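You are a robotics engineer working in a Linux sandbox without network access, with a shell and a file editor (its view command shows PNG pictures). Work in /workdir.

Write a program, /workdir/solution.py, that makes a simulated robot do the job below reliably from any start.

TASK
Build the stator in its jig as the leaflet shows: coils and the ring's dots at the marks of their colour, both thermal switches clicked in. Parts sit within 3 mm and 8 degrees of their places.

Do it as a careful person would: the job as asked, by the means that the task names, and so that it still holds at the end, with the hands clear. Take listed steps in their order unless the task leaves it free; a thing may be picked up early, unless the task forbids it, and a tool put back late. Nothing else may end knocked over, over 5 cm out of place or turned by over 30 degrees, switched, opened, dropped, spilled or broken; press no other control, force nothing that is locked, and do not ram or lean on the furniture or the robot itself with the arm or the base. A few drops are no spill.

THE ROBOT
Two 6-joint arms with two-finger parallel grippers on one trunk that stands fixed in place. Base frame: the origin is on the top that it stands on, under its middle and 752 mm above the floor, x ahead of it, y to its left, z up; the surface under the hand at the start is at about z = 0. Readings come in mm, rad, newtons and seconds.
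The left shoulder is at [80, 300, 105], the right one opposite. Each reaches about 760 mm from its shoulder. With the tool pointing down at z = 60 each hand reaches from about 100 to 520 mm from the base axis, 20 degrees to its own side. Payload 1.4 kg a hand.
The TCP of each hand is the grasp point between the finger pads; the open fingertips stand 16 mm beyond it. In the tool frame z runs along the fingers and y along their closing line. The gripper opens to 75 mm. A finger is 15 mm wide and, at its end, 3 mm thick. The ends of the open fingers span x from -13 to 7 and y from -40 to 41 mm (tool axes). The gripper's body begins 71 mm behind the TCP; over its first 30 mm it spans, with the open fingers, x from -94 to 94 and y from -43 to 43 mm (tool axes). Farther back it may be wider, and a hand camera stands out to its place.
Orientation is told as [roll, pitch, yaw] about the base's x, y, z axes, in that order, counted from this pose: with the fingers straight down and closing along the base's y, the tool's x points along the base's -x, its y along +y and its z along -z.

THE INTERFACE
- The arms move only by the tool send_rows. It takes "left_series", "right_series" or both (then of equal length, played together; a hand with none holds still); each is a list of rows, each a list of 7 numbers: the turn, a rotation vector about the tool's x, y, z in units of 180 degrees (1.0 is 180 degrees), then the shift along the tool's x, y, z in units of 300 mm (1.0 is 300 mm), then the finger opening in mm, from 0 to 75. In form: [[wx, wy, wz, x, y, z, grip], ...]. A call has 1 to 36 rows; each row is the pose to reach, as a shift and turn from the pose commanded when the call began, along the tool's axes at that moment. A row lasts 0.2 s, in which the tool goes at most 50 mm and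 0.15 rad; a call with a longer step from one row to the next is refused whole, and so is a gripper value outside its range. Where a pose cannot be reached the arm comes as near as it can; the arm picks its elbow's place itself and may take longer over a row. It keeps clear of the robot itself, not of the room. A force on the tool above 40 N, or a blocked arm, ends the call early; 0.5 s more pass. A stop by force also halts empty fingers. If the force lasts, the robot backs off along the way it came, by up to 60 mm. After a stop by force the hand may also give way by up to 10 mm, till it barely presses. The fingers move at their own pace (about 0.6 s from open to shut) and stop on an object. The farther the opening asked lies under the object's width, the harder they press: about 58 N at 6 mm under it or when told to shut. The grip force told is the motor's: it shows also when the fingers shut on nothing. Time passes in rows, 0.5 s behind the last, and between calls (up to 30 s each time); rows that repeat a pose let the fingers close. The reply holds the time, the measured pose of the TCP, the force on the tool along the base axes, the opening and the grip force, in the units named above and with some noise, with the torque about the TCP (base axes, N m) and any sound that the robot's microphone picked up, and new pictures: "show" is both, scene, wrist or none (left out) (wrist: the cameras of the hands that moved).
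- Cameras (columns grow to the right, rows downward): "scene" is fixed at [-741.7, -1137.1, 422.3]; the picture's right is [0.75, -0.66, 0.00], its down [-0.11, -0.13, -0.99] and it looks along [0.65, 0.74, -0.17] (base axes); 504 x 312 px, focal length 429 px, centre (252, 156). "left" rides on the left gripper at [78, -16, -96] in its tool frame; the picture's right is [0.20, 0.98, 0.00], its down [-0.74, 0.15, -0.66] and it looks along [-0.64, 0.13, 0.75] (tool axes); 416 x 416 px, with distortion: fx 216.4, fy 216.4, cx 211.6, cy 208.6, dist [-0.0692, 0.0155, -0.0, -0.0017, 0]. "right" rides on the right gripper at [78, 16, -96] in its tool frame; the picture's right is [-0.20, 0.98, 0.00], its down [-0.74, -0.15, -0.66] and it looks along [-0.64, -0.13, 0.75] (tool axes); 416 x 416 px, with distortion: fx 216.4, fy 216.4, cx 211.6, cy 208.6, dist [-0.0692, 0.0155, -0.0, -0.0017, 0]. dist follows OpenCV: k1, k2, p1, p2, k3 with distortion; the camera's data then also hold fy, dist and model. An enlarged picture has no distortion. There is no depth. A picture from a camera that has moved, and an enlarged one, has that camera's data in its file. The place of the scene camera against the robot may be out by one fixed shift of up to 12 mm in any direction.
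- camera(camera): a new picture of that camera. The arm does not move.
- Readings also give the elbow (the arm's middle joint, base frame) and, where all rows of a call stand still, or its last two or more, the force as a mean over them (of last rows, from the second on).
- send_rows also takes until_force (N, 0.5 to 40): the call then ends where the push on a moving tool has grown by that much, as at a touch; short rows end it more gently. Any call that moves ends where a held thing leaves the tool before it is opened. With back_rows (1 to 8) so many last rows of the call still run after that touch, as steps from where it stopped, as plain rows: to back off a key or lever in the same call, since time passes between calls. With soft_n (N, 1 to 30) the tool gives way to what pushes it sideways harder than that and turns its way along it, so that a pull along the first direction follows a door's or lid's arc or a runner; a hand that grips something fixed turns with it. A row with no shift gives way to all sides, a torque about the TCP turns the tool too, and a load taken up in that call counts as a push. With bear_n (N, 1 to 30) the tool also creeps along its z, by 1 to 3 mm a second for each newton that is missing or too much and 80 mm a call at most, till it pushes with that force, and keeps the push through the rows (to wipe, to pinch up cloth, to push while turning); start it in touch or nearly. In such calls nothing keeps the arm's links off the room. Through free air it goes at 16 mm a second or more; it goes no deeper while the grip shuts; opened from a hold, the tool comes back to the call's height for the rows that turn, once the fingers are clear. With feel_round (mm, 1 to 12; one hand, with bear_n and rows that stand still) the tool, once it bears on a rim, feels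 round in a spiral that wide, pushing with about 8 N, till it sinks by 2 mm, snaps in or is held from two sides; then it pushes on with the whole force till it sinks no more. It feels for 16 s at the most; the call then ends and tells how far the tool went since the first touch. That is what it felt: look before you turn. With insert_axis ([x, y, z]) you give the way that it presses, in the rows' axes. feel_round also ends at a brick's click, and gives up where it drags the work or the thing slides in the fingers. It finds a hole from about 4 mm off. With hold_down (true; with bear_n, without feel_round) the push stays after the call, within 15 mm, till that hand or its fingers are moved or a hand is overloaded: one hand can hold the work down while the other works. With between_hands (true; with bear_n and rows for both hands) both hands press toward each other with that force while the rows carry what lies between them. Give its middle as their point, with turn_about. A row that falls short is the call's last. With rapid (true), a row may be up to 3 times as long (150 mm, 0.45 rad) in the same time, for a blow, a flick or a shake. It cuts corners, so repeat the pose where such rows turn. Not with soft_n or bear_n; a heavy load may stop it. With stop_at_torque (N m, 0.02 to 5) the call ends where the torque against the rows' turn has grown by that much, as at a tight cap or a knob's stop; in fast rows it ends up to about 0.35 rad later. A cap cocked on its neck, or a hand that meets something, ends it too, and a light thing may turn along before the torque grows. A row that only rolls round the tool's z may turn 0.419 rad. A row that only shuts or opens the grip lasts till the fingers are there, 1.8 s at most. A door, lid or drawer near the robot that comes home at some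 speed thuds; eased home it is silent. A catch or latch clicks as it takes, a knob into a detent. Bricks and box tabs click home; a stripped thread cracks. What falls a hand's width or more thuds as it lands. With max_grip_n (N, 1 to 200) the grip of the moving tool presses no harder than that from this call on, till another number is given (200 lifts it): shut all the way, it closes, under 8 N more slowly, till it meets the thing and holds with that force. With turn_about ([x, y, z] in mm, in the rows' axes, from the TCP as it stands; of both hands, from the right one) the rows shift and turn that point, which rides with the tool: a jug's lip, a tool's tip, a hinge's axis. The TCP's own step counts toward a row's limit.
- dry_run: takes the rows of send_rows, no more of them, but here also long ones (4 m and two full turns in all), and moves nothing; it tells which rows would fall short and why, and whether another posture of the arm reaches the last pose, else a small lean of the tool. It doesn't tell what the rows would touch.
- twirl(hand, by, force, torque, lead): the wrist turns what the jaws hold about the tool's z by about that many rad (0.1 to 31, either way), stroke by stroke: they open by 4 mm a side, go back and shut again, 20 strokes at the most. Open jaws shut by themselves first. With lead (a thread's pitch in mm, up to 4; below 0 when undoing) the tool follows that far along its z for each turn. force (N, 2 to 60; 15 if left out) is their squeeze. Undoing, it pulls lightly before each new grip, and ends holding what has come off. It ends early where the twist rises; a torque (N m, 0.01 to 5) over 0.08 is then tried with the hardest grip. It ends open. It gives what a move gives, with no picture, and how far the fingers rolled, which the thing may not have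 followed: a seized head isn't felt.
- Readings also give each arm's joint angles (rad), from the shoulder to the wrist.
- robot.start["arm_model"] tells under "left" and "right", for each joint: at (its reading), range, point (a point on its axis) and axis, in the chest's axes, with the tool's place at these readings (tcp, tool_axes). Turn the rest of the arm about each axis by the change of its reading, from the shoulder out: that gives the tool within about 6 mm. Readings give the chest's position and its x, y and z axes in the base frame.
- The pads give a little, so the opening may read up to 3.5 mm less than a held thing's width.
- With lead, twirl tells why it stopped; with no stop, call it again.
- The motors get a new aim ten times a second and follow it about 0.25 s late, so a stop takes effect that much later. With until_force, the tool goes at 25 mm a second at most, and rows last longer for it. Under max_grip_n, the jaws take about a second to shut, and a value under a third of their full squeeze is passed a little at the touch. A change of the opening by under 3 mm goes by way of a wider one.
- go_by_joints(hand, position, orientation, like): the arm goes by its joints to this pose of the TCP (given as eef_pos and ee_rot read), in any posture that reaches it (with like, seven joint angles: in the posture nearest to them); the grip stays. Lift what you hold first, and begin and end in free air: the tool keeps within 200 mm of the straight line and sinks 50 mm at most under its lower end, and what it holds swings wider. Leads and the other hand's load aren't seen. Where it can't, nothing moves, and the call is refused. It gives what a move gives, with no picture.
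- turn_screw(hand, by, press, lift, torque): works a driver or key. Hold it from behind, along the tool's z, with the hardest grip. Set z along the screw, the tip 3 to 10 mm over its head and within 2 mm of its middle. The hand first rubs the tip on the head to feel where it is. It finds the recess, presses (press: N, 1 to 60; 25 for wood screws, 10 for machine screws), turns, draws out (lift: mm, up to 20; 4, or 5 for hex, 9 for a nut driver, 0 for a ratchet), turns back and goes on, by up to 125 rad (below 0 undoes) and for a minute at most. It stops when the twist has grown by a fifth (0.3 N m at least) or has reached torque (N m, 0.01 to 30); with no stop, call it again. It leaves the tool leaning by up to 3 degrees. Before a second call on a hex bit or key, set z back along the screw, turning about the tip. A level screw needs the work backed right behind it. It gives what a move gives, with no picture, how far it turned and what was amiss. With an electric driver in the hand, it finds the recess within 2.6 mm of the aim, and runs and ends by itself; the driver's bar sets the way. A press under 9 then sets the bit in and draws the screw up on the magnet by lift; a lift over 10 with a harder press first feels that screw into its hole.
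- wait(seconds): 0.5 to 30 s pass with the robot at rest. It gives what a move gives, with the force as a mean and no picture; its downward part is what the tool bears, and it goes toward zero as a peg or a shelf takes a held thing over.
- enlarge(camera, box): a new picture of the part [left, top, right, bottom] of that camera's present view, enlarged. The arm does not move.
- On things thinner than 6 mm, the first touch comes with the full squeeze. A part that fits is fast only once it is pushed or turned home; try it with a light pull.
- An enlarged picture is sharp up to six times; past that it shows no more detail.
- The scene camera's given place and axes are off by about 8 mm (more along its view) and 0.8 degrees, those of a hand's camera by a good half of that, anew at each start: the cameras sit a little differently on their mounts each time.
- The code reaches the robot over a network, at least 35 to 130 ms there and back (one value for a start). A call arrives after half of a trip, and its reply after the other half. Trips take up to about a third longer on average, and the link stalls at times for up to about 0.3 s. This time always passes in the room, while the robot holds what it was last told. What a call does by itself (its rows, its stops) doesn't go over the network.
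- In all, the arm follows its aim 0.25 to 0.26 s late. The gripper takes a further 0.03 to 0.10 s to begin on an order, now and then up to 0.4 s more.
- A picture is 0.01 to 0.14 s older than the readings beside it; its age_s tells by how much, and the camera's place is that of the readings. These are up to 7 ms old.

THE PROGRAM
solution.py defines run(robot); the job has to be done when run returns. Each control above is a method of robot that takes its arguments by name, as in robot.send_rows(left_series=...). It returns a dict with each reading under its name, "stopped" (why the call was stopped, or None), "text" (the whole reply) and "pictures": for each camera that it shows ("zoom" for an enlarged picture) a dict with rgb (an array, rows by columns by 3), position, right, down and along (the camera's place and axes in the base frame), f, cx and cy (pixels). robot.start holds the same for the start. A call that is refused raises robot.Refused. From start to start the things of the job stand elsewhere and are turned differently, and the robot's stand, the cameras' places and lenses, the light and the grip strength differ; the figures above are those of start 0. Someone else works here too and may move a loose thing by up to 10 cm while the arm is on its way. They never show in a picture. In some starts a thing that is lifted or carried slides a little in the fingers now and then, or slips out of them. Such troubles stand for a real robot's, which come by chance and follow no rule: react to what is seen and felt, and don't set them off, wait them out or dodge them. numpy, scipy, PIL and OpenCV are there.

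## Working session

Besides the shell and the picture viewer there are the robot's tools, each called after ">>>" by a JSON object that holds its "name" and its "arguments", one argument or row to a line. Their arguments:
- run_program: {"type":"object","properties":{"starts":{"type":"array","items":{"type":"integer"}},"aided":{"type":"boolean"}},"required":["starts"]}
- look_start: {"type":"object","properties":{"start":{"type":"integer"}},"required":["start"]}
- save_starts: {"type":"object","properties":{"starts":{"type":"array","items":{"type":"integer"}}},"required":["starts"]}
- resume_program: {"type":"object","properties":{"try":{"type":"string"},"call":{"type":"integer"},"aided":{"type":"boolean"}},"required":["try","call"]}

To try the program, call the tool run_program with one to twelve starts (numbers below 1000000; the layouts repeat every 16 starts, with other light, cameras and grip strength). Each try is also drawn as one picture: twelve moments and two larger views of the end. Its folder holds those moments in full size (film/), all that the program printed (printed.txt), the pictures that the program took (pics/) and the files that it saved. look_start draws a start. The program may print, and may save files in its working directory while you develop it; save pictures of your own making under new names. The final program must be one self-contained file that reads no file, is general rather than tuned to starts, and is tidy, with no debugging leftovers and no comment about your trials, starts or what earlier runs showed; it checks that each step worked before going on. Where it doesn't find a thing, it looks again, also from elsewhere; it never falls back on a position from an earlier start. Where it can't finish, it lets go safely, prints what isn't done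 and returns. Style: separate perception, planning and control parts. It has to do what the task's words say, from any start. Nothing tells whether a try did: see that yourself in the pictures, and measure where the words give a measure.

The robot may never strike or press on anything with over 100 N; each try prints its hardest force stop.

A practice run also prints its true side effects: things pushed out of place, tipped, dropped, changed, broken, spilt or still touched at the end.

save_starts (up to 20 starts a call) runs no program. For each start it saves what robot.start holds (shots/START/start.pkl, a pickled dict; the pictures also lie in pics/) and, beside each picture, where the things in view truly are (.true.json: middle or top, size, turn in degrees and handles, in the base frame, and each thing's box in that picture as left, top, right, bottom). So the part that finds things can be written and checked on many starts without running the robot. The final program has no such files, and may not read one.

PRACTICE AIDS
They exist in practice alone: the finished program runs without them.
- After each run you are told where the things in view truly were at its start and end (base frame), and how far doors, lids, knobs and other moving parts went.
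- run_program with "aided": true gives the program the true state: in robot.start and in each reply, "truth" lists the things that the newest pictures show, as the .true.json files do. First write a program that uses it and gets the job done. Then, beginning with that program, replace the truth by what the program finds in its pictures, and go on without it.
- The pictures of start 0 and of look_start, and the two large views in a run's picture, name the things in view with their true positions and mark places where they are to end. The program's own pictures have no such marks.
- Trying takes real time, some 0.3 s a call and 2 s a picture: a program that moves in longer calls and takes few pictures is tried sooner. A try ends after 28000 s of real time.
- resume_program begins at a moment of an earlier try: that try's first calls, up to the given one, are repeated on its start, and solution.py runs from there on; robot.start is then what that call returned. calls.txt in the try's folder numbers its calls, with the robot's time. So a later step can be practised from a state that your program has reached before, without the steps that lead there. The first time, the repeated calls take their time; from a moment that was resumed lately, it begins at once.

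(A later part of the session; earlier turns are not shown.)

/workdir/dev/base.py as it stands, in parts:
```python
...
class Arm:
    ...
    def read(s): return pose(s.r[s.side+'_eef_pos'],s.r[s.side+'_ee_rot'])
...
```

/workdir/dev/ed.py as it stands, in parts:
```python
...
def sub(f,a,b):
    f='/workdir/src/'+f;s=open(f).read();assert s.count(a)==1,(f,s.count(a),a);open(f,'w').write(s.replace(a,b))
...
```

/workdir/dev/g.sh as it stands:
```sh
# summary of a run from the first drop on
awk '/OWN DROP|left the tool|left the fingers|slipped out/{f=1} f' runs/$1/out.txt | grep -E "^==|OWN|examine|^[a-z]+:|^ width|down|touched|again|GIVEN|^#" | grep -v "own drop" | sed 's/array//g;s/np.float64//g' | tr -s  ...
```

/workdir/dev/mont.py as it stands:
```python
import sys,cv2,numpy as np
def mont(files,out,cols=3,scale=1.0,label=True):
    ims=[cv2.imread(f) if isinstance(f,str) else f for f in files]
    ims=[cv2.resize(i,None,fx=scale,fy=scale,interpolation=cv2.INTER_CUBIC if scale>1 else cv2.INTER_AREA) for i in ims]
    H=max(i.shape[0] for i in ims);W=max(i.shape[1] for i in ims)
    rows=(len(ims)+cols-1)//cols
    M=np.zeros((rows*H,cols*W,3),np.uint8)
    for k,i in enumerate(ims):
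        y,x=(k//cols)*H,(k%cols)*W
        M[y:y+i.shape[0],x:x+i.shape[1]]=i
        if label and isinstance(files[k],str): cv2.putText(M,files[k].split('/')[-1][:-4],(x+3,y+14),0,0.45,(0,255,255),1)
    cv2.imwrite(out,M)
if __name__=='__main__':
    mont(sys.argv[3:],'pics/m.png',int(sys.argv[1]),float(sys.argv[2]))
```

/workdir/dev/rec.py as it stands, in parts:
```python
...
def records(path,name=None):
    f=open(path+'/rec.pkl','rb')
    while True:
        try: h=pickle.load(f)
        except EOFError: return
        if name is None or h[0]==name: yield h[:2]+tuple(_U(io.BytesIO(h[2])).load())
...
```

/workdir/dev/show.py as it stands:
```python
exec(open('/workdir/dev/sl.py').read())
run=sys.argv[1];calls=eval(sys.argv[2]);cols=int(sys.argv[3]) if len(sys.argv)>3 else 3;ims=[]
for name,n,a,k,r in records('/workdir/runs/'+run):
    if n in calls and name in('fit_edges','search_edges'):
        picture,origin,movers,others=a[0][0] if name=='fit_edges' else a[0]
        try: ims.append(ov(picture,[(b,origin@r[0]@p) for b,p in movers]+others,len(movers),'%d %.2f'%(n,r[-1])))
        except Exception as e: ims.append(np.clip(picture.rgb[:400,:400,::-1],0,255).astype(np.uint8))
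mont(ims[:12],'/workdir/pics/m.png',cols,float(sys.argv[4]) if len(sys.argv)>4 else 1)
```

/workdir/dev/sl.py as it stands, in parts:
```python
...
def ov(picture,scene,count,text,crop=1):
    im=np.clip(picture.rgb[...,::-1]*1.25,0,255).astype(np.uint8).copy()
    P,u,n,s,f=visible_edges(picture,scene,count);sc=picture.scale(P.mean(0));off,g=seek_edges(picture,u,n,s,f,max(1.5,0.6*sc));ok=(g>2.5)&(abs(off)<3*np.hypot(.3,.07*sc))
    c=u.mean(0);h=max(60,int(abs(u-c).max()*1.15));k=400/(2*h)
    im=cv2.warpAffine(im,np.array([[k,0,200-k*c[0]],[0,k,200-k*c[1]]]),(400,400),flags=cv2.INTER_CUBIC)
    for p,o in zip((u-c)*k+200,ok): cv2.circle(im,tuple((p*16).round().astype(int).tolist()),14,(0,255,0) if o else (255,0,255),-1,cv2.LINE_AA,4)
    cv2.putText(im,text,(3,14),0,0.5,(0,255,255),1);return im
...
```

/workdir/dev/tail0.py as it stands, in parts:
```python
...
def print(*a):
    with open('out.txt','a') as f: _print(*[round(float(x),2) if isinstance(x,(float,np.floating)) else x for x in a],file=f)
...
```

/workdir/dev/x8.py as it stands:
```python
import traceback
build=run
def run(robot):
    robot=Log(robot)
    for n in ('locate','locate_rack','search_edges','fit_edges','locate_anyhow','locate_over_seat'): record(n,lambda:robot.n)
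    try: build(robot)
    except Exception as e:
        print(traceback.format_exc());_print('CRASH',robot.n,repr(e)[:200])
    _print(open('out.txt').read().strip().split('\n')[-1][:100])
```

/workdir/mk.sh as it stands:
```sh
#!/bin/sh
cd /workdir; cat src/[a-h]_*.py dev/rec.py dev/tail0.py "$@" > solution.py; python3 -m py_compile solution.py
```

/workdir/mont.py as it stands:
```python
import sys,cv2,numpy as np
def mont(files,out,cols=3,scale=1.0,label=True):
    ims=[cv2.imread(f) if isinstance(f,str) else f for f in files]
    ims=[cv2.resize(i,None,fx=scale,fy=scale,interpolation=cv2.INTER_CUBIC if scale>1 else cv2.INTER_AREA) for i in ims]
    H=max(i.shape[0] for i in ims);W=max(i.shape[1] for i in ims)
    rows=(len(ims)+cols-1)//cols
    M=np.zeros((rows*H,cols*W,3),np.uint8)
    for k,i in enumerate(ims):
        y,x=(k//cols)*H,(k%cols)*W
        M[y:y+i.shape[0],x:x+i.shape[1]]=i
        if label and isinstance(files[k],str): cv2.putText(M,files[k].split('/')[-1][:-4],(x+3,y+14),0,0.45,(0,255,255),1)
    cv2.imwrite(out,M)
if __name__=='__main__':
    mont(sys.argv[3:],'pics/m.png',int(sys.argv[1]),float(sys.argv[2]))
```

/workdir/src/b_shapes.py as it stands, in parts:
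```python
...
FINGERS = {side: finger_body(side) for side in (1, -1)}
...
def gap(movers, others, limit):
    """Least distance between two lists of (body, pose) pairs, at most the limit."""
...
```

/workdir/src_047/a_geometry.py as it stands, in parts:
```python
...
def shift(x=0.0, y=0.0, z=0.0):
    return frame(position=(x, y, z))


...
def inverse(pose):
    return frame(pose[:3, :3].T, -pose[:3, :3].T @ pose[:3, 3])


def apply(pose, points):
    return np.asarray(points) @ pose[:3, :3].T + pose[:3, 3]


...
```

>>> {"name": "run_program", "arguments": {
  "starts": [200,201,211,206]
}}

```text
start 200: the program ran to its end; ended at 859 s after 385 calls; force stops 0; side effects: none; picture: runs/049_start200/film.png
truly, at the start (base frame, mm): stator yoke middle [410.0, 110.0, 14.0], turned 170.0 degrees; red coil middle [206.0, 61.0, 32.0], turned 36.0 degrees; slot wedge middle [400.0, -230.0, 33.0], turned 0.0 degrees; yellow coil middle [357.0, 308.0, 32.0], turned 134.0 degrees; slot wedge middle [400.0, -266.0, 33.0], turned 0.0 degrees; blue coil middle [280.0, 258.0, 32.0], turned 103.0 degrees; slot wedge middle [400.0, -302.0, 33.0], turned 0.0 degrees; red coil middle [457.0, 259.0, 32.0], turned -47.0 degrees; slot wedge middle [400.0, -338.0, 33.0], turned 0.0 degrees; yellow coil middle [196.0, 122.0, 32.0], turned 130.0 degrees; slot wedge middle [400.0, -374.0, 33.0], turned 0.0 degrees; blue coil middle [378.0, 409.0, 32.0], turned 164.0 degrees; slot wedge middle [400.0, -410.0, 33.0], turned 0.0 degrees; link ring middle [219.0, -222.0, 12.0], turned 159.0 degrees; thermal switch middle [315.0, -253.0, 12.0], turned -142.0 degrees; thermal switch middle [211.0, -316.0, 12.0], turned -41.0 degrees
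truly, at the end (base frame, mm): stator yoke middle [330.0, -59.0, 31.0], turned 150.0 degrees; red coil middle [330.0, -27.0, 40.0], turned 90.0 degrees; slot wedge middle [400.0, -230.0, 33.0], turned 0.0 degrees; yellow coil middle [302.0, -43.0, 40.0], turned 150.0 degrees; slot wedge middle [400.0, -266.0, 33.0], turned 0.0 degrees; blue coil middle [302.0, -76.0, 40.0], turned -150.0 degrees; slot wedge middle [400.0, -302.0, 33.0], turned 0.0 degrees; red coil middle [330.0, -92.0, 40.0], turned -90.0 degrees; slot wedge middle [400.0, -338.0, 33.0], turned 0.0 degrees; yellow coil middle [358.0, -76.0, 40.0], turned -30.0 degrees; slot wedge middle [400.0, -374.0, 33.0], turned 0.0 degrees; blue coil middle [358.0, -43.0, 40.0], turned 30.0 degrees; slot wedge middle [400.0, -410.0, 33.0], turned 0.0 degrees; link ring middle [219.0, -222.0, 12.0], turned 159.0 degrees; thermal switch middle [315.0, -253.0, 12.0], turned -142.0 degrees; thermal switch middle [211.0, -316.0, 12.0], turned -41.0 degrees
TEST red 3 18 None 125
TEST red 1 18 None 155
TEST yellow 2 46 None 185
TEST yellow 1 12 6.1 216
TEST blue 2 18 None 283
TEST blue 1 12 6.5 309
336 blue something is in the way of the fingers [('l', array([341., 120.,  57.]))]
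the stator is built

start 201: the program ran to its end; ended at 999 s after 422 calls; force stops 0; side effects: none; picture: runs/049_start201/film.png
truly, at the start (base frame, mm): stator yoke middle [388.0, 147.0, 14.0], turned 74.0 degrees; red coil middle [187.0, -7.0, 32.0], turned 101.0 degrees; slot wedge middle [400.0, -230.0, 33.0], turned 0.0 degrees; yellow coil middle [470.0, 337.0, 32.0], turned 160.0 degrees; slot wedge middle [400.0, -266.0, 33.0], turned 0.0 degrees; blue coil middle [267.0, 129.0, 32.0], turned -10.0 degrees; slot wedge middle [400.0, -302.0, 33.0], turned 0.0 degrees; red coil middle [301.0, 266.0, 32.0], turned 99.0 degrees; slot wedge middle [400.0, -338.0, 33.0], turned 0.0 degrees; yellow coil middle [188.0, 174.0, 32.0], turned 172.0 degrees; slot wedge middle [400.0, -374.0, 33.0], turned 0.0 degrees; blue coil middle [304.0, 326.0, 32.0], turned 118.0 degrees; slot wedge middle [400.0, -410.0, 33.0], turned 0.0 degrees; link ring middle [179.0, -270.0, 12.0], turned 17.0 degrees; thermal switch middle [292.0, -428.0, 12.0], turned 34.0 degrees; thermal switch middle [257.0, -486.0, 12.0], turned 142.0 degrees
truly, at the end (base frame, mm): stator yoke middle [330.0, -59.0, 31.0], turned 30.0 degrees; red coil middle [330.0, -92.0, 40.0], turned -90.0 degrees; slot wedge middle [400.0, -230.0, 33.0], turned 0.0 degrees; yellow coil middle [302.0, -43.0, 40.0], turned 150.0 degrees; slot wedge middle [400.0, -266.0, 33.0], turned 0.0 degrees; blue coil middle [358.0, -43.0, 40.0], turned 30.0 degrees; slot wedge middle [400.0, -302.0, 33.0], turned 0.0 degrees; red coil middle [330.0, -27.0, 40.0], turned 90.0 degrees; slot wedge middle [400.0, -338.0, 33.0], turned 0.0 degrees; yellow coil middle [358.0, -76.0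, 40.0], turned -30.0 degrees; slot wedge middle [400.0, -374.0, 33.0], turned 0.0 degrees; blue coil middle [302.0, -76.0, 40.0], turned -150.0 degrees; slot wedge middle [400.0, -410.0, 33.0], turned 0.0 degrees; link ring middle [179.0, -270.0, 12.0], turned 17.0 degrees; thermal switch middle [292.0, -428.0, 12.0], turned 34.0 degrees; thermal switch middle [257.0, -486.0, 12.0], turned 142.0 degrees
TEST red 1 18 None 122
TEST red 2 46 None 151
163 red stopped in row 8 (right hand): the held thing left the tool; the commanded pose is now the [('r', array([220., -29., 153.]))]
TEST yellow 1 12 7.2 194
201 yellow the arm fell short [('l', array([192., 173.,  75.]))]
TEST yellow 2 18 7.0 225
248 yellow it is not where it was [('l', array([202., -11.,  66.]))]
260 yellow it is not where it was [('l', array([203., -12.,  60.]))]
297 yellow it has slipped out of the grip [('r', array([ 176., -138.,   95.]))]
TEST blue 1 12 None 327
TEST blue 4 12 7.2 357
the stator is built

start 211: the program ran to its end; ended at 800 s after 369 calls; force stops 0; side effects: none; picture: runs/049_start211/film.png
truly, at the start (base frame, mm): stator yoke middle [411.0, 163.0, 14.0], turned -95.0 degrees; red coil middle [299.0, 171.0, 32.0], turned -113.0 degrees; slot wedge middle [400.0, -180.0, 33.0], turned 0.0 degrees; yellow coil middle [279.0, 304.0, 32.0], turned -120.0 degrees; slot wedge middle [400.0, -216.0, 33.0], turned 0.0 degrees; blue coil middle [156.0, 277.0, 32.0], turned 70.0 degrees; slot wedge middle [400.0, -252.0, 33.0], turned 0.0 degrees; red coil middle [449.0, 271.0, 32.0], turned -143.0 degrees; slot wedge middle [400.0, -288.0, 33.0], turned 0.0 degrees; yellow coil middle [224.0, 144.0, 32.0], turned -157.0 degrees; slot wedge middle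 [400.0, -324.0, 33.0], turned 0.0 degrees; blue coil middle [352.0, 298.0, 32.0], turned 170.0 degrees; slot wedge middle [400.0, -360.0, 33.0], turned 0.0 degrees; link ring middle [198.0, -117.0, 12.0], turned -121.0 degrees; thermal switch middle [279.0, -296.0, 12.0], turned -35.0 degrees; leaflet middle [623.0, -54.0, 133.0], turned -95.0 degrees
truly, at the end (base frame, mm): stator yoke middle [330.0, -10.0, 31.0], turned -150.0 degrees; red coil middle [330.0, -42.0, 40.0], turned -90.0 degrees; slot wedge middle [400.0, -180.0, 33.0], turned 0.0 degrees; yellow coil middle [302.0, 7.0, 40.0], turned 151.0 degrees; slot wedge middle [400.0, -216.0, 33.0], turned 0.0 degrees; blue coil middle [358.0, 6.0, 40.0], turned 30.0 degrees; slot wedge middle [400.0, -252.0, 33.0], turned 0.0 degrees; red coil middle [330.0, 22.0, 40.0], turned 90.0 degrees; slot wedge middle [400.0, -288.0, 33.0], turned 0.0 degrees; yellow coil middle [358.0, -25.0, 40.0], turned -30.0 degrees; slot wedge middle [400.0, -324.0, 33.0], turned 0.0 degrees; blue coil middle [302.0, -26.0, 40.0], turned -150.0 degrees; slot wedge middle [400.0, -360.0, 33.0], turned 0.0 degrees; link ring middle [198.0, -117.0, 12.0], turned -121.0 degrees; thermal switch middle [314.0, -165.0, 12.0], turned 7.0 degrees; thermal switch middle [279.0, -296.0, 12.0], turned -35.0 degrees
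TEST red 2 18 None 129
TEST red 1 12 None 159
TEST yellow 4 12 7.1 183
TEST yellow 3 18 None 227
238 yellow stopped in row 15 (left hand): the held thing left the tool; the commanded pose is now the [('l', array([326., 140., 158.]))]
TEST blue 1 18 None 291
TEST blue 2 46 None 319
the stator is built

start 206: the program ran to its end; ended at 874 s after 396 calls; force stops 0; side effects: none; picture: runs/049_start206/film.png
truly, at the start (base frame, mm): stator yoke middle [341.0, -19.0, 14.0], turned -39.0 degrees; red coil middle [306.0, -192.0, 32.0], turned 160.0 degrees; slot wedge middle [587.0, -233.0, 33.0], turned 45.0 degrees; yellow coil middle [189.0, 120.0, 32.0], turned -3.0 degrees; slot wedge middle [612.0, -259.0, 33.0], turned 45.0 degrees; blue coil middle [148.0, -121.0, 32.0], turned -46.0 degrees; slot wedge middle [638.0, -284.0, 33.0], turned 45.0 degrees; red coil middle [313.0, 148.0, 32.0], turned 155.0 degrees; slot wedge middle [663.0, -310.0, 33.0], turned 45.0 degrees; yellow coil middle [271.0, -132.0, 32.0], turned 117.0 degrees; slot wedge middle [689.0, -335.0, 33.0], turned 45.0 degrees; blue coil middle [58.0, -137.0, 32.0], turned 22.0 degrees; slot wedge middle [714.0, -361.0, 33.0], turned 45.0 degrees; link ring middle [425.0, -351.0, 12.0], turned -83.0 degrees; thermal switch middle [475.0, -440.0, 12.0], turned -148.0 degrees; thermal switch middle [389.0, -488.0, 12.0], turned 26.0 degrees
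truly, at the end (base frame, mm): stator yoke middle [418.0, -162.0, 31.0], turned -45.0 degrees; red coil middle [440.0, -185.0, 40.0], turned -45.0 degrees; slot wedge middle [587.0, -233.0, 33.0], turned 45.0 degrees; yellow coil middle [449.0, -154.0, 40.0], turned 15.0 degrees; slot wedge middle [612.0, -259.0, 33.0], turned 45.0 degrees; blue coil middle [410.0, -193.0, 40.0], turned -105.0 degrees; slot wedge middle [638.0, -284.0, 33.0], turned 45.0 degrees; red coil middle [395.0, -140.0, 40.0], turned 135.0 degrees; slot wedge middle [663.0, -310.0, 33.0], turned 45.0 degrees; yellow coil middle [386.0, -171.0, 40.0], turned -166.0 degrees; slot wedge middle [689.0, -335.0, 33.0], turned 45.0 degrees; blue coil middle [426.0, -131.0, 40.0], turned 75.0 degrees; slot wedge middle [714.0, -361.0, 33.0], turned 45.0 degrees; link ring middle [425.0, -351.0, 12.0], turned -83.0 degrees; thermal switch middle [475.0, -440.0, 12.0], turned -148.0 degrees; thermal switch middle [389.0, -488.0, 12.0], turned 26.0 degrees
TEST red 4 12 None 118
TEST red 3 18 7.9 148
TEST yellow 1 18 7.3 219
227 yellow it has slipped out of the grip [('r', array([ 265., -122.,   94.]))]
247 yellow stopped in row 8 (right hand): the held thing left the tool; the commanded pose is now the [('r', array([ 308., -129.,  159.]))]
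TEST yellow 2 46 None 277
TEST blue 1 12 None 340
TEST blue 2 18 None 371
the stator is built
```

```bash
cd /workdir && f(){ sed 's/array//g;s/np.float64//g' runs/$1/out.txt | tr -s ' ' | cut -c1-140 | grep -v "world\|guide\|slips\| fit \|offset" | awk -v a=$2 -v b=$3 '/^== [a-z]/{n=$NF; f=(n>=a&&n<=b)} f'; echo; }; f 049_start200 216 360; f 049_start201 151 310;  f 049_start206 148 260; f 049_start211 183 260
```

```text
== yellow left 8.51 False 0 [460. -60. 13.19] [-0.57 0. -0.82] 12 236
 inspect 0.7 [-1.9 2.32 -0.44 -0.02 0.05 0.03]
 inspect 0.72 [-0.83 -1.05 -0.01 -0.02 0.05 -0.07]
 inspect 0.67 [ 0.69 0.37 0.08 0.03 0.02 -0.2 ]
 at grip [ 0.53 0.04 2.08 0.17 -0.05 -0.1 ]
 hold [-0.02 0.04 1.8 0.09 -0.05 -0.04] width 11.6
 hold [-0.14 0.11 1.85 0.07 -0.03 0. ] width 11.6
 down [ 0.27 0.81 -1.81 0.06 -0.65 -0.09]
== yellow right 0.65 True 0 [160. 0. 31.5] [ 0. 0. -1.] 12 255
 inspect 0.79 [ 2.14 -0.52 0.1 0.02 -0.06 -0.37]
 inspect 0.78 [ 0.5 0.01 0.08 0.05 -0.04 -0.07]
 inspect 0.77 [-0.47 0.03 0.04 0.03 -0.03 0.01]
 at grip [ 0.98 1.05 1.68 -0.03 0.04 -0.04]
 hold [ 1.11 0.05 1.65 -0.54 -0.02 -0.01] width 11.5
 hold [ 1.16 -0.02 1.61 -0.68 -0.05 -0.01] width 11.5
 seated 0.75 [ 0.41 -0.38 -0.61 -0.15 0.01 0.39] [0.64 0.86]
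# 283 done yellow 48 416
== TEST blue 2 18
== blue left 1.58 True 0 [265. 258.5 31.07] [ 0. -0. -1.] 12 283
 inspect 0.79 [ 0.42 -0.05 -0.14 -0.03 0.03 -0.77]
 inspect 0.81 [ 0.01 1.03 0.06 0.03 -0.01 0.1 ]
 inspect 0.79 [-0.19 -0.16 -0.26 0. 0.05 -0.03]
 at grip [ 0.47 0.22 -0.21 0.16 -0.16 0.03]
 hold [-0.51 -0.02 -0.32 -0.15 -0.2 -0.03] width 11.5
 hold [-0.5 -0.04 -0.31 -0.24 -0.2 -0.07] width 11.5
 seated 0.75 [-0.05 0.4 0.17 0.04 0.31 -0.14] [0.61 0.82]
# 309 done blue 53 474
== TEST blue 1 12
 inspect 0.81 [ 0.73 1.83 -0.37 -0.01 -0.02 -0.15]
 inspect 0.75 [ 0.93 -2.28 0.21 0.01 -0.02 -0.11]
 inspect 0.71 [-0.68 1.05 0.55 0.03 -0.06 -0.08]
 at grip [ 0.33 -0.12 0.19 0.19 -0.08 0.05]
 hold [ 0.24 0.08 -0.46 -0.03 -0.06 0.01] width 11.2
 hold [ 0.13 0.05 -0.46 -0.05 -0.07 -0.04] width 11.2
 down [ 0.77 0.77 1.14 -0.01 0.39 -0.13]
== blue left 9.56 False 0 [320. 100. 13.19] [ 0.5 -0. -0.87] 12 328
 inspect 0.56 [ 1.15 -0.13 0.09 -0. 0. 0.19]
 inspect 0.54 [-0.73 -0.85 0.22 0. 0.01 -0.03]
 inspect 0.66 [ 0.82 0.17 -0.54 0.03 0.04 -0.06]
 at grip [-8.02 -0.19 10.85 -0.97 -1.41 0.59]
blue: something is in the way of the fingers
== blue left 10.83 False 0 [321.24 99.19 12.95] [-0.5 -0. -0.87] 12 336
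 inspect 0.75 [-2.38 -1.75 -0.97 0.02 0.05 0.23]
 inspect 0.8 [-0.11 -0.12 -0.13 -0.04 0.01 -0.02]
 inspect 0.82 [ 0.25 -0.11 0.39 -0.1 0. -0.08]
 at grip [-2.09 -1.07 2.29 0.47 -0.55 0.16]
 inspect 0.8 [-0.22 0.41 0.32 -0.08 -0. 0.1 ]
 at grip [-1.79 -1.41 1.6 0.18 -0.61 -0.01]
 hold [-2.21 0.13 1.53 -0.05 -0.6 0.15] width 11.5
 hold [-1.93 -0. 1.03 0.01 -0.62 0.52] width 11.5
 down [ 0.35 0.68 -2.09 0.36 -0.59 -0.02]
== blue right 1.11 True 0 [160. 0. 31.5] [ 0. 0. -1.] 12 357
 inspect 0.79 [1.5 0.59 0.12 0.09 0. 0.2 ]
 inspect 0.76 [ 0.75 -0.65 -0.12 -0.01 -0.07 -0.02]
 inspect 0.82 [-0.08 0.32 -0.07 0.03 -0.03 -0.02]
 at grip [-1.11 -0.14 0.45 -0.04 -0.13 -0.08]
 hold [-1. -0.01 0.45 -0.15 -0.17 0.06] width 11.6
 hold [-0.93 -0.01 0.38 -0.19 -0.2 0.11] width 11.6
 seated 0.76 [-0.18 0.14 -0.66 0.12 -0.07 0.49] [0.64 0.78]
# 384 done blue 71 658
the stator is built

== red right 2.96 True 0 [189.62 -9.17 31.1 ] [-0. 0. -1.] 18 151
 inspect 0.72 [ 0.16 0.55 -0.1 0.11 0.01 -0.16]
 inspect 0.7 [ 0.81 -0.55 -0.08 0.09 0.01 -0.18]
 inspect 0.79 [ 0.21 0.24 -0.11 0.02 -0.01 -0.02]
 at grip [-0.41 -0.66 0.74 -0.02 -0.14 0.06]
 hold [-1.74 -0.57 0.97 0.59 -0.13 -0.06] width 17.5
TEXT 162 ['stopped in row 8 (right hand): the held thing left the tool; the commanded pose is now the measured one'] ['stopped in row 8 (rig
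red: stopped in row 8 (right hand): the held thing left the tool; the commanded pose is now the measured one
 examine red [194.88 -56. 30. ] 0.69 (([199.31, -60.65, 13.02]), ([1., 0., 0.]), (98.70021967746047)) 169
== red right 8.22 True 0 [199.31 -60.65 13.02] [ 0.5 -0. -0.87] 12 169
 inspect 0.7 [-0.28 0.25 0.58 -0. -0.01 -0.08]
 inspect 0.7 [-0. -0.12 0.14 -0. -0.01 0.01]
 inspect 0.64 [ 0.88 -0.04 0.03 0. -0.02 0.09]
 at grip [-0.88 -0.02 0.79 0.24 -0.01 -0.06]
 hold [-0.77 -0.18 2.48 0.13 -0.01 -0.34] width 10.8
 hold [-0.59 -0.2 2.31 0.22 0.01 -0.69] width 10.8
 seated 0.6 [ 0.56 -0.2 -0.3 0.14 0.19 -0.11] [0.77 0.33]
# 194 done red 54 288
== TEST yellow 1 12
 inspect 0.9 [ 0.3 2.85 -0.71 0.01 -0.03 -0.6 ]
 inspect 0.85 [ 0.53 1.21 -0.42 0.06 -0.01 0.14]
TEXT 200 ["left hand out of reach, approached as far as the arm can: row 7 (row 7: the arm would meet the robot's body; short by 3.0 mm and 
yellow: the arm fell short
== yellow left 2.31 True 0 [472.17 333.35 31.94] [-0.34 0. -0.94] 12 201
 inspect 0.89 [ 1.31 0.9 0.19 0.04 -0. -0.24]
 inspect 0.88 [ 0.04 -0.49 0.01 0.03 -0.02 -0. ]
 inspect 0.83 [ 0.05 0.29 0.02 0. -0. 0.06]
 at grip [ 1.6 0.01 0.01 -0.04 0.26 -0.12]
 hold [ 1.82 0.06 0.15 -0.31 0.28 0.11] width 11.0
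 hold [ 1.86 0.03 0.17 -0.43 0.28 0.14] width 11.0
 seated 0.86 [ 0.65 0.07 -0.11 -0. -0.11 -0.47] [0.66 0.56]
# 225 done yellow 59 337
== TEST yellow 2 18
 inspect 0.75 [-1.38 -2.57 1.37 0.11 0.09 -0.12]
 inspect 0.73 [ 0.19 0.38 0.52 0.05 0.05 -0.09]
 inspect 0.67 [-0.32 -0.39 0.36 0.04 -0.03 -0.14]
 at grip [ 0.71 0.94 0.31 -0.06 0.19 0.23]
 hold [0.23 0.07 0.41 0.04 0.2 0.28] width 17.4
 hold [0.23 0.07 0.41 0.04 0.2 0.28] width 17.4
 down [-0.6 -0.63 -0.22 0.23 0.24 0.11]
== yellow left 10.4 False 0 [180. -60. 13.01] [-0.5 0.48 -0.72] 18 245
 inspect 0.48 [-0.94 0.75 -0.05 0. -0.05 -1.31]
 again 0.32 [-1.87 -0.56 -1.03 -0.76 1.46 -0.01]
yellow: it is not where it was
 examine yellow [190.84 -39.32 30. ] 0.61 (([178.56, -57.87, 15.95]), ([ 0.48, -0.88, -0. ]), (-62.312064473276685)) 255
== yellow left 11.51 False 0 [178.56 -57.87 15.95] [ 0.37 -0.48 -0.79] 18 255
 inspect 0.52 [ 3.03 1.97 -0.24 0.02 -0.01 1.12]
 inspect 0.5 [ 0.34 -0.13 0.05 -0.02 -0.03 0.17]
 again 0.46 [ 0.02 0.72 -4.41 -0.37 0.69 -0.03]
yellow: it is not where it was
 examine yellow [190.45 -38.54 30. ] 0.67 (([178.68, -58.6 , 13.55]), ([ 0.51, -0.86, 0. ]), (-62.09027775572743)) 267
== yellow left 12.21 False 0 [178.68 -58.6 13.55] [-0.55 0.51 -0.66] 18 267
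 inspect 0.53 [ 1.09 -0.15 -0.27 0.03 -0.02 0.31]
 inspect 0.51 [-1.01 -0.5 0.34 0.06 -0.02 -0.09]
 inspect 0.59 [-0.33 -0.06 0.32 0.08 0.04 -0.02]
 at grip [ 0.31 -0.32 -0.47 0.01 0.01 -0.3 ]
 touched [-0.21 1.06 0.12 -0.14 -0.11 0.54]
 hold [-0.21 0. 0.12 0. -0.11 0. ] width 17.2
 hold [-0.41 -0.18 0.07 0.08 -0.18 0.05] width 17.2
 down [ 1.39 -1.33 0.76 -0.32 -0.27 0.07]
== yellow right 1.94 True 0 [ 180. -140. 31.5] [ 0. 0. -1.] 18 288
 inspect 0.75 [-4.96 -1.82 -0.6 -0.04 -0.03 0.88]
 inspect 0.75 [ 0.11 0. -0.05 -0.01 -0.03 -0.01]
 inspect 0.72 [-0.04 -0.12 0.23 -0.03 -0.01 0.07]
 at grip [-0.04 0.17 -0.06 -0.12 0.18 0.04]
yellow: it has slipped out of the grip
 examine yellow [ 172.29 -149.27 30. ] 0.84 (([ 176.61, -142.07, 30.88]), ([0., 0., 1.]), (-89.23954539060584)) 303
== yellow right 1.95 True 0 [ 176.61 -142.07 30.88] [-0. -0. -1.] 18 303
 inspect 0.75 [-0.01 0.59 -0.49 0.01 -0.05 -0.2 ]
 inspect 0.76 [ 0.21 -0.65 0.15 0.02 -0.01 -0.09]
 inspect 0.72 [-0.03 -0.23 -0.09 -0. -0. -0.04]
 at grip [ 0.79 0.37 0.44 0.04 -0.04 -0.23]
 hold [ 0.68 -0.03 0.24 -0.23 -0.06 -0.11] width 17.4
 hold [ 0.8 0.01 -0.13 -0.31 -0.04 -0.2 ] width 17.4
 seated 0.78 [ 0.11 -0.95 0.75 0.18 -0.07 0.03] [0.66 0.78]
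# 327 done yellow 130 594
== TEST blue 1 12

== red right 9.74 False 0 [ 320. -260. 13.01] [-0.5 -0.48 -0.72] 18 168
 inspect 0.58 [-1.85 0.82 -0.15 -0.06 0.03 0.22]
 inspect 0.6 [-0.26 -0.13 0.07 -0.1 0.09 -0.04]
 inspect 0.57 [ 0.12 0.71 0.78 -0.18 0.13 -0.04]
 at grip [-0.09 0.2 0.22 0.31 0.14 -0.18]
 touched [-0.06 0.07 -0.03 0.11 -0.02 -0.16]
 hold [-0.51 -0.07 -0.08 0.22 0.01 -0.23] width 17.2
 hold [-0.5 -0.37 -0.07 0.33 0.03 -0.19] width 17.2
 down [ 0.15 -0.08 -0.49 0.29 0.07 0.25]
== red right 0.77 True 0 [ 240. -200. 31.5] [ 0. 0. -1.] 12 190
 inspect 0.85 [ 0.26 -0.96 -0.57 0.01 -0.01 0.63]
 inspect 0.88 [ 0.1 -0.04 -0.07 0.02 0.02 -0.08]
 inspect 0.84 [ 0.01 0.44 -0.04 0.02 -0.02 0.03]
 at grip [-0.04 -0.55 0.52 0.14 0.02 0.19]
 hold [-0.37 -0.13 0.08 0.26 0.03 -0.04] width 11.3
 hold [-0.34 -0.11 -0.01 0.39 0.05 0.03] width 11.3
 seated 0.67 [-0.11 0.19 -1.03 -0.25 -0.55 -0.34] [0.71 0.7 ]
# 219 done red 38 314
== TEST yellow 1 18
 inspect 0.73 [ 0.75 -0.82 0.37 0.01 0.09 -0.26]
 inspect 0.75 [-0.28 0.55 0.18 0.03 0.03 0.08]
 inspect 0.73 [ 0.11 -0.1 0.03 0.07 0.02 -0.03]
 at grip [-0.62 0.23 0.39 0.26 -0.09 0. ]
yellow: it has slipped out of the grip
TEXT 228 ['stopped in row 1 (right hand): the held thing left the tool; the commanded pose is now the measured one'] ['stopped in row 1 (rig
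 visit stopped in row 1 (right hand): the held thing left the tool; the commanded pose is now the measured one
 examine yellow [ 273.71 -119.99 30. ] 0.93 (([ 268.23, -125.49, 31.63]), ([0., 0., 1.]), (116.63070276304525)) 236
== yellow right 1.33 True 0 [ 268.23 -125.49 31.63] [-0.17 0. -0.98] 12 236
 inspect 0.84 [ 0.11 0.76 0.3 0.07 -0.02 -0.34]
 inspect 0.8 [ 0.44 -0.53 0.06 0.05 -0.01 -0.02]
 inspect 0.75 [ 0.4 -0.34 0.12 0.05 0. -0.08]
 at grip [1.17 0.77 0.44 0.02 0.05 0.12]
 hold [ 1.87 0.02 0.56 -0.22 0.04 0.1 ] width 11.4
TEXT 246 ['stopped in row 8 (right hand): the held thing left the tool; the commanded pose is now the measured one'] ['stopped in row 8 (rig
yellow: stopped in row 8 (right hand): the held thing left the tool; the commanded pose is now the measured one
 examine yellow [321.18 -92.43 30. ] 0.73 (([304.87, -83.99, 13.61]), ([-1., 0., 0.]), (49.581830262392884)) 253
== yellow right 2.05 True 0 [181.93 124.46 31.72] [-0.17 -0. -0.98] 12 253
 inspect 0.9 [ 1.07 -0.4 0.58 0.14 -0.01 -0.34]
 inspect 0.87 [-0.38 -0.06 0.25 0.03 0.01 -0.03]
 inspect 0.76 [ 0.17 -0.04 0.34 0.03 0.03 -0.06]
 at grip [ 1.07 0.12 -1.49 -0.06 0.09 -0.16]
 hold [ 0.07 -0.05 -1.65 0.22 0.06 -0.03] width 11.5
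 hold [ 0.1 -0.01 -1.63 0.26 0.05 -0.03] width 11.5
 seated 0.76 [-0.32 0.2 0.04 -0.05 0.48 -0. ] [0.62 0.82]
# 277 done yellow 57 409
== TEST yellow 2 46

== yellow left 1.75 True 0 [269.88 305.82 31.42] [-0. -0. -1.] 18 202
 inspect 0.76 [ 0.46 -0.26 -0.1 0.05 0. -0.25]
 inspect 0.79 [-0.09 0.53 -0.11 -0.01 0.04 0.03]
 inspect 0.73 [ 0.19 -0.31 0.18 -0.01 0.01 -0.07]
 at grip [ 0.14 -0.27 -0.39 -0.12 -0.04 0.15]
 hold [ 0.04 0.05 -0.33 -0.11 -0.05 0.1 ] width 17.4
 hold [ 0.12 -0.01 -0.59 -0.1 -0.03 -0.08] width 17.4
 seated 0.66 [ 0.41 -0.32 -0.72 -0.16 -0.13 -0.19] [0.57 0.84]
# 227 done yellow 39 323
== TEST yellow 3 18
== yellow left 8.29 True 0 [440. 120. 13.19] [ 0.64 0. -0.77] 12 227
 inspect 0.59 [-0.61 1.4 0.52 -0.05 -0.05 0.28]
 inspect 0.57 [-0.41 -0.58 0.06 0.01 -0.07 -0.04]
 inspect 0.55 [ 0.39 0.9 -0.36 0.01 -0.04 -0.03]
 at grip [-1.57 0.5 0.91 -0.17 0.09 0.06]
 hold [-1.56 0.19 1.44 -0.22 0.1 0.3 ] width 11.2
TEXT 237 ['heard: thud', 'stopped in row 15 (left hand): the held thing left the tool; the commanded pose is now the measured one'] ['heard'
yellow: stopped in row 15 (left hand): the held thing left the tool; the commanded pose is now the measured one
 examine yellow [366.77 184.05 30. ] 0.73 (([368.05, 165.59, 14.15]), ([-1., -0., 0.]), (4.0980152043873455)) 244
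== yellow left 9.71 False 0 [368.05 165.59 14.15] [-0.57 0. -0.82] 12 244
 inspect 0.63 [-0.42 -0.25 -1. 0.02 -0.06 0.33]
 inspect 0.65 [-0.15 -0.07 -0.16 -0.07 -0.05 0.13]
 inspect 0.75 [ 0.01 0.63 0.48 0.1 0.07 -0.12]
 at grip [-0.82 -0.19 -0.86 0.24 0.1 0.2 ]
 hold [-1.35 -0.15 -0.93 -0.09 0.09 -0.09] width 11.4
 hold [-1.04 0.04 -0.52 0.01 0.12 0.04] width 11.4
 down [-0.15 -0.47 0.02 0.1 0.33 -0.47]
```

```bash
cd /workdir && cat > dev/t39.py <<'EOF'
exec(open('/workdir/dev/sl.py').read())
ims=[]
for run,calls in (('049_start200',range(329,336)),('049_start201',(170,171,172,173,174,175,176,178,179))):
  for name,n,a,k,r in records('/workdir/runs/'+run):
    if n in calls and name in('fit_edges','search_edges'):
        picture,origin,movers,others=a[0][0] if name=='fit_edges' else a[0]
        body,pose=movers[0][0],origin@r[0]@movers[0][1]
        T=inverse(pose)@picture.tool
        print(n,round(r[-1],2),'tool z in part',T[:3,2],'tip corners',apply(T@shift(y=picture.opening/2),FINGERS[1].corners[[0,2]]).ravel(),'gap',round(gap(picture.hand,[(body,pose)],10),1))
        ims.append(ov(picture,[(body,pose)]+picture.hand,3,'%d'%n))
mont(ims[:8],'/workdir/pics/m.png',4,1.1)
EOF
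python3 dev/t39.py
```

```text
330 0.56 tool z in part [-0.87  0.01 -0.5 ] tip corners [ 39.06 -11.28  57.1   44.69 -11.33  47.24] gap 10
332 0.54 tool z in part [-0.87  0.   -0.5 ] tip corners [ 27.08 -11.25  57.72  32.76 -11.27  47.89] gap 10
334 0.66 tool z in part [-0.85  0.02 -0.52] tip corners [  5.14 -11.3   55.76  11.05 -11.18  46.07] gap 0.6
171 0.7 tool z in part [-0.87 -0.   -0.49] tip corners [ 36.81 -11.94  58.11  42.38 -11.89  48.22] gap 10
173 0.7 tool z in part [-0.87 -0.   -0.5 ] tip corners [ 27.6  -10.88  58.31  33.23 -10.89  48.45] gap 10
175 0.64 tool z in part [-0.87 -0.   -0.5 ] tip corners [ -6.61 -12.16  58.08  -0.94 -12.21  48.24] gap 1.8
178 0.67 tool z in part [-0.87 -0.   -0.5 ] tip corners [-5.47 -5.41 58.46  0.2  -5.48 48.63] gap -0.9
```

View /workdir/pics/m.png

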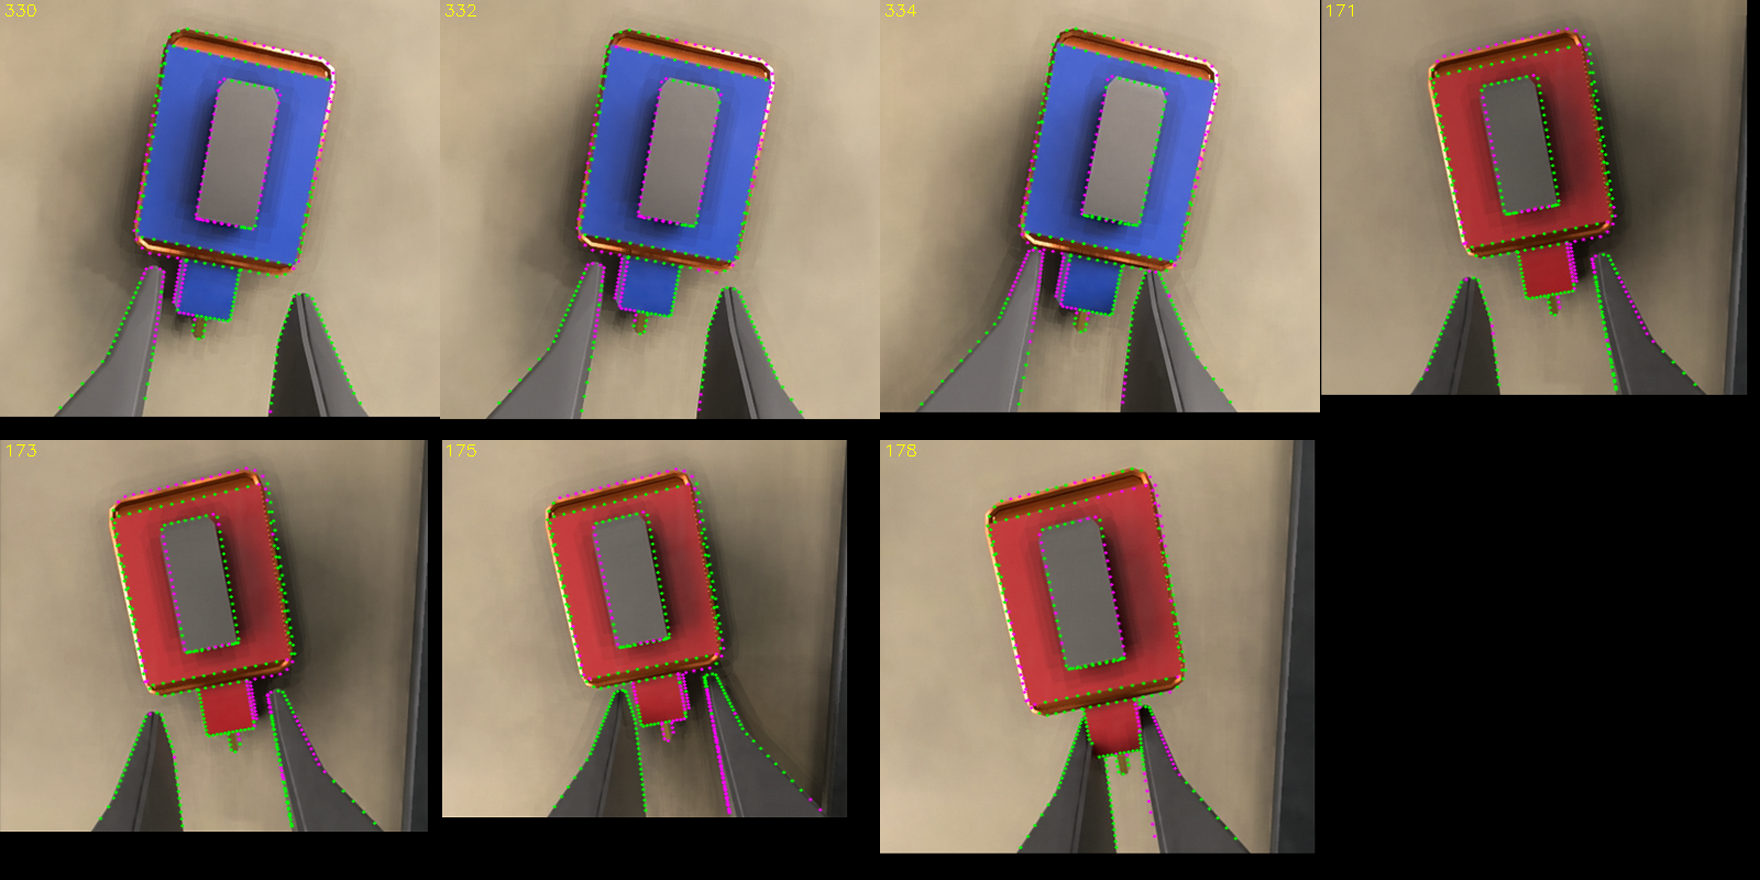

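```bash
cd /workdir && grep -n "drawn_back" runs/049_start200/solution.py; grep -n "def pick" -A12 src/g_job.py; grep -n "def drawn_back" -A4 src/e_planning.py
```

```text
1304:def drawn_back(tool, distance, is_slanted=False):
1434:    for pose, allowed in ((tool, 0), (drawn_back(tool, 30), lean)):
1447:        least = gap(hand_bulk(drawn_back(tool, 25), opening), others, least)
1754:        self.slide(start, drawn_back(start, 12), 4)
1755:        self.go([self.joints_for(drawn_back(start, step)) for step in np.linspace(18, distance, 3)])
2122:            return drawn_back(part.pose @ grip.tool @ skewed, distance, grip.is_sideways)
335:    def pick(self, arm, part, grip, skewed=np.eye(4)):
336-        """Grips a part and lifts it a little; the hand may come skewed against the grip."""
337-        def tool_at(distance):
338-            return drawn_back(part.pose @ grip.tool @ skewed, distance, grip.is_sideways)
339-
340-        opening, part.information = grip.width + 11, None
341-        part.tolls[arm.side, grip.key] = part.tolls.get((arm.side, grip.key), 0) + 2
342-        above = max(8, highest([(part.body, part.pose)]) + 10 - lowest(hand_scene(tool_at(0), opening)[:2]))
343-        self.travel(arm, arm.joints_for(tool_at(above + 10)), opening)
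344-        self.find_again(arm, part)
345-        arm.go([arm.joints_for(tool_at(above))], shake=2)
346-        self.find_again(arm, part)
347-        arm.slide(tool_at(above), tool_at(0), 5)
258:def drawn_back(tool, distance, is_slanted=False):
259-    """The tool moved as nearly upward as it can go with a part between its open fingers, or half way toward its own axis."""
260-    return shift(*distance * unit(Z - tool[2, 1] * tool[:3, 1] - is_slanted * tool[:3, 2])) @ tool
261-
262-
```

```bash
cd /workdir && cat > dev/drops.py <<'EOF'
import glob,re,collections,sys
C=collections.defaultdict(lambda:[0,0,0])
for f in sorted(glob.glob('/workdir/runs/%s*/out.txt'%sys.argv[1])):
    key=None
    for l in open(f):
        m=re.match(r'== (\w+) (left|right) .*\] ([\d.]+) \d+$',l)
        if m: key=('coil' if m[1] in('red','yellow','blue') else m[1],m[3]);C[key][0]+=1
        elif l.startswith('== ') or 'OWN' in l: key=None
        elif key and re.match(r'\w+: .*(left the|slipped out)',l): C[key][1]+=1;print(f[14:-8],key,end='; ');key=None
        elif key and 'SLID' in l: C[key][2]+=1;key=None
print();[print(k,v) for k,v in sorted(C.items())]
EOF
python3 dev/drops.py "04[0-9]"
cd dev && cat > do.py <<'EOF'
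from ed import *
sub('g_job.py',"distance, grip.is_sideways)","distance, is_slanted=part.pose[2, 2] < 0.7)")
EOF
python3 do.py
```

```text
040_start10 ('coil', '12'); 040_start9 ('yoke', '11'); 040_start9 ('yoke', '11'); 042_start7 ('coil', '12'); 047_start201 ('coil', '18'); 047_start204 ('coil', '12'); 047_start204 ('wedge', '4.6'); 047_start206 ('yoke', '11'); 047_start210 ('yoke', '11'); 047_start211 ('coil', '18'); 048_start200 ('coil', '12'); 048_start201 ('coil', '12'); 048_start206 ('coil', '36.4'); 048_start211 ('yoke', '11'); 049_start201 ('coil', '18'); 049_start206 ('coil', '12'); 049_start211 ('coil', '12'); 
('coil', '12') [206, 7, 45]
('coil', '12.4') [1, 0, 0]
('coil', '18') [64, 3, 12]
('coil', '26.4') [1, 0, 0]
('coil', '27.7') [2, 0, 0]
('coil', '36.4') [3, 1, 0]
('ring', '14.8') [7, 0, 0]
('ring', '22.8') [17, 0, 2]
('switch', '15.8') [5, 0, 2]
('switch', '7.9') [46, 0, 14]
('wedge', '24.2') [22, 0, 11]
('wedge', '4.6') [149, 1, 11]
('yoke', '11') [46, 5, 6]
```

```bash
cd /workdir && python3 dev/show.py 049_start201 "[247,257,259,269,271,273]" 3 1.5
```

```text
(no output)
```

View /workdir/pics/m.png

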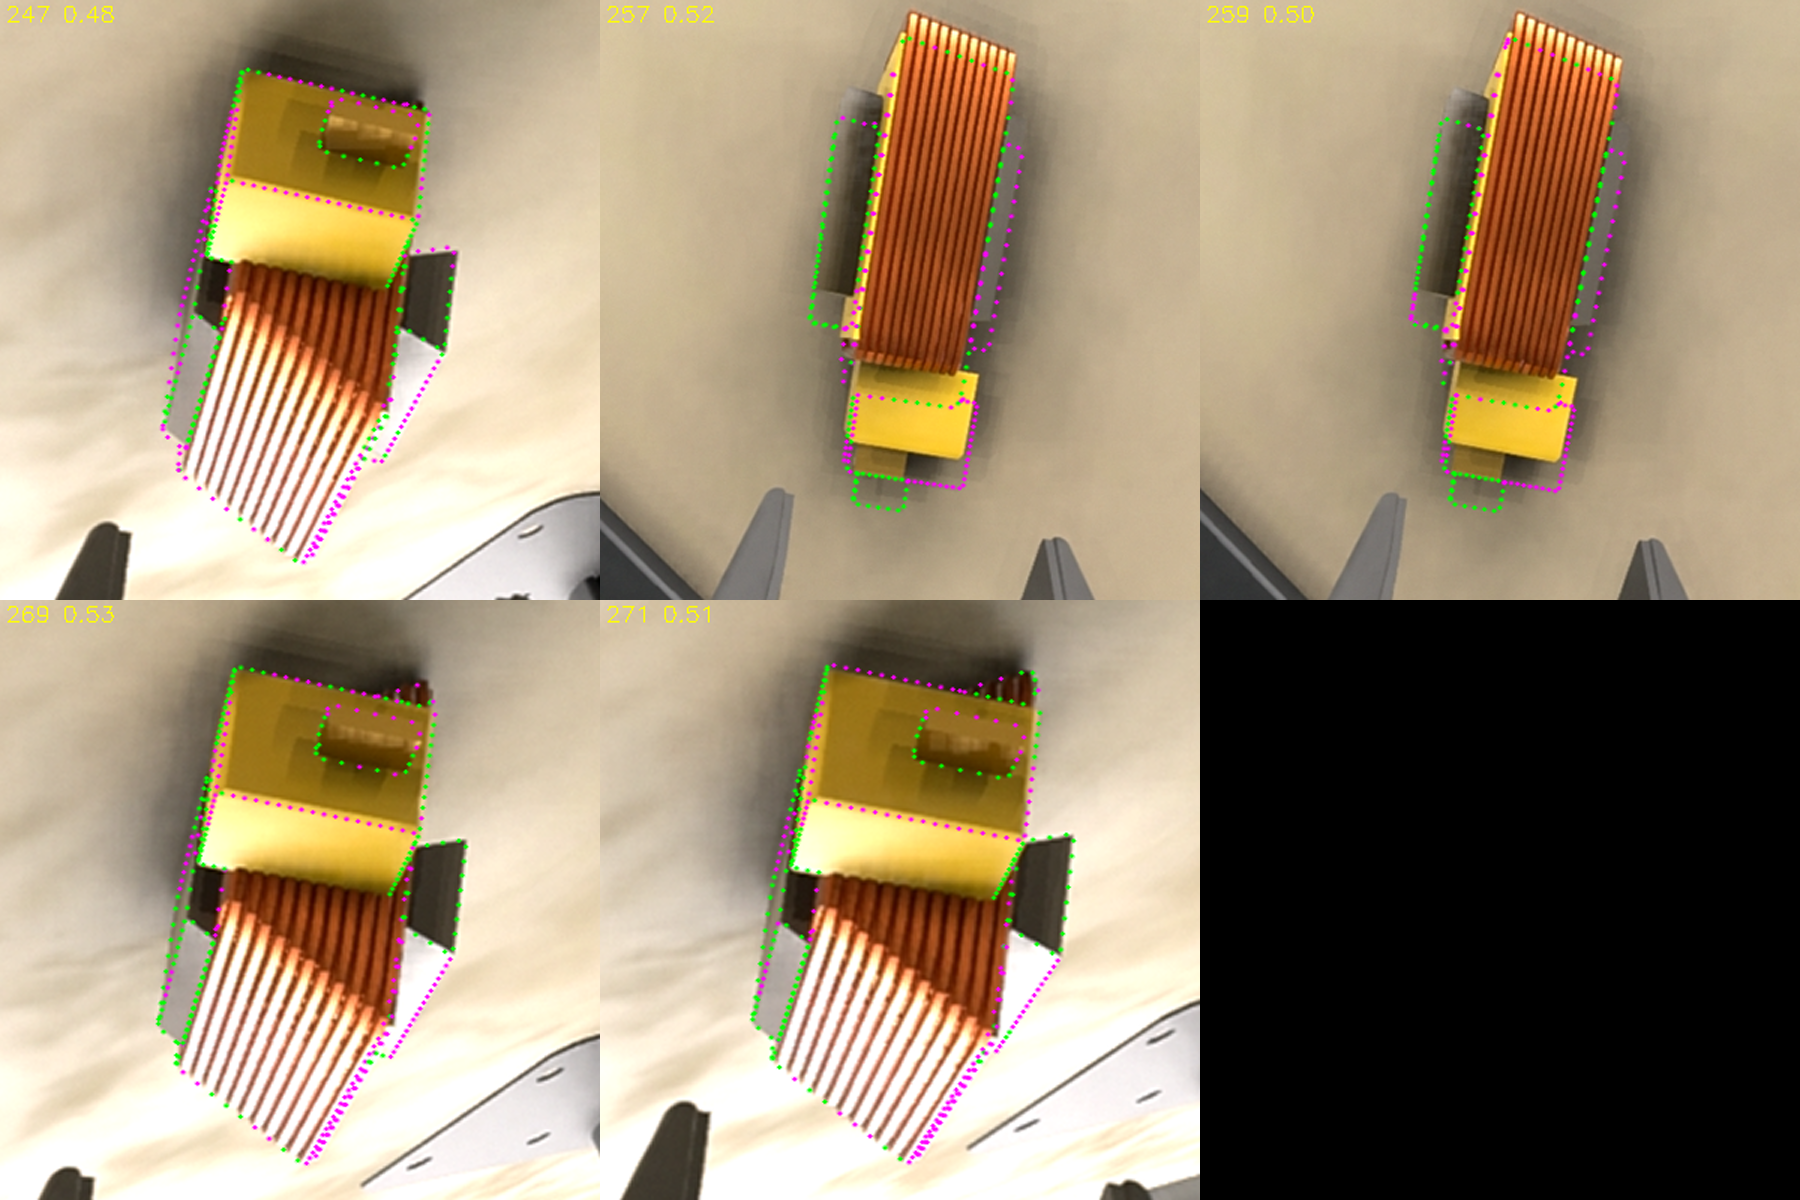

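```bash
cd /workdir && ./mk.sh dev/x8.py && cp -r src src_050
```

```text
(no output)
```

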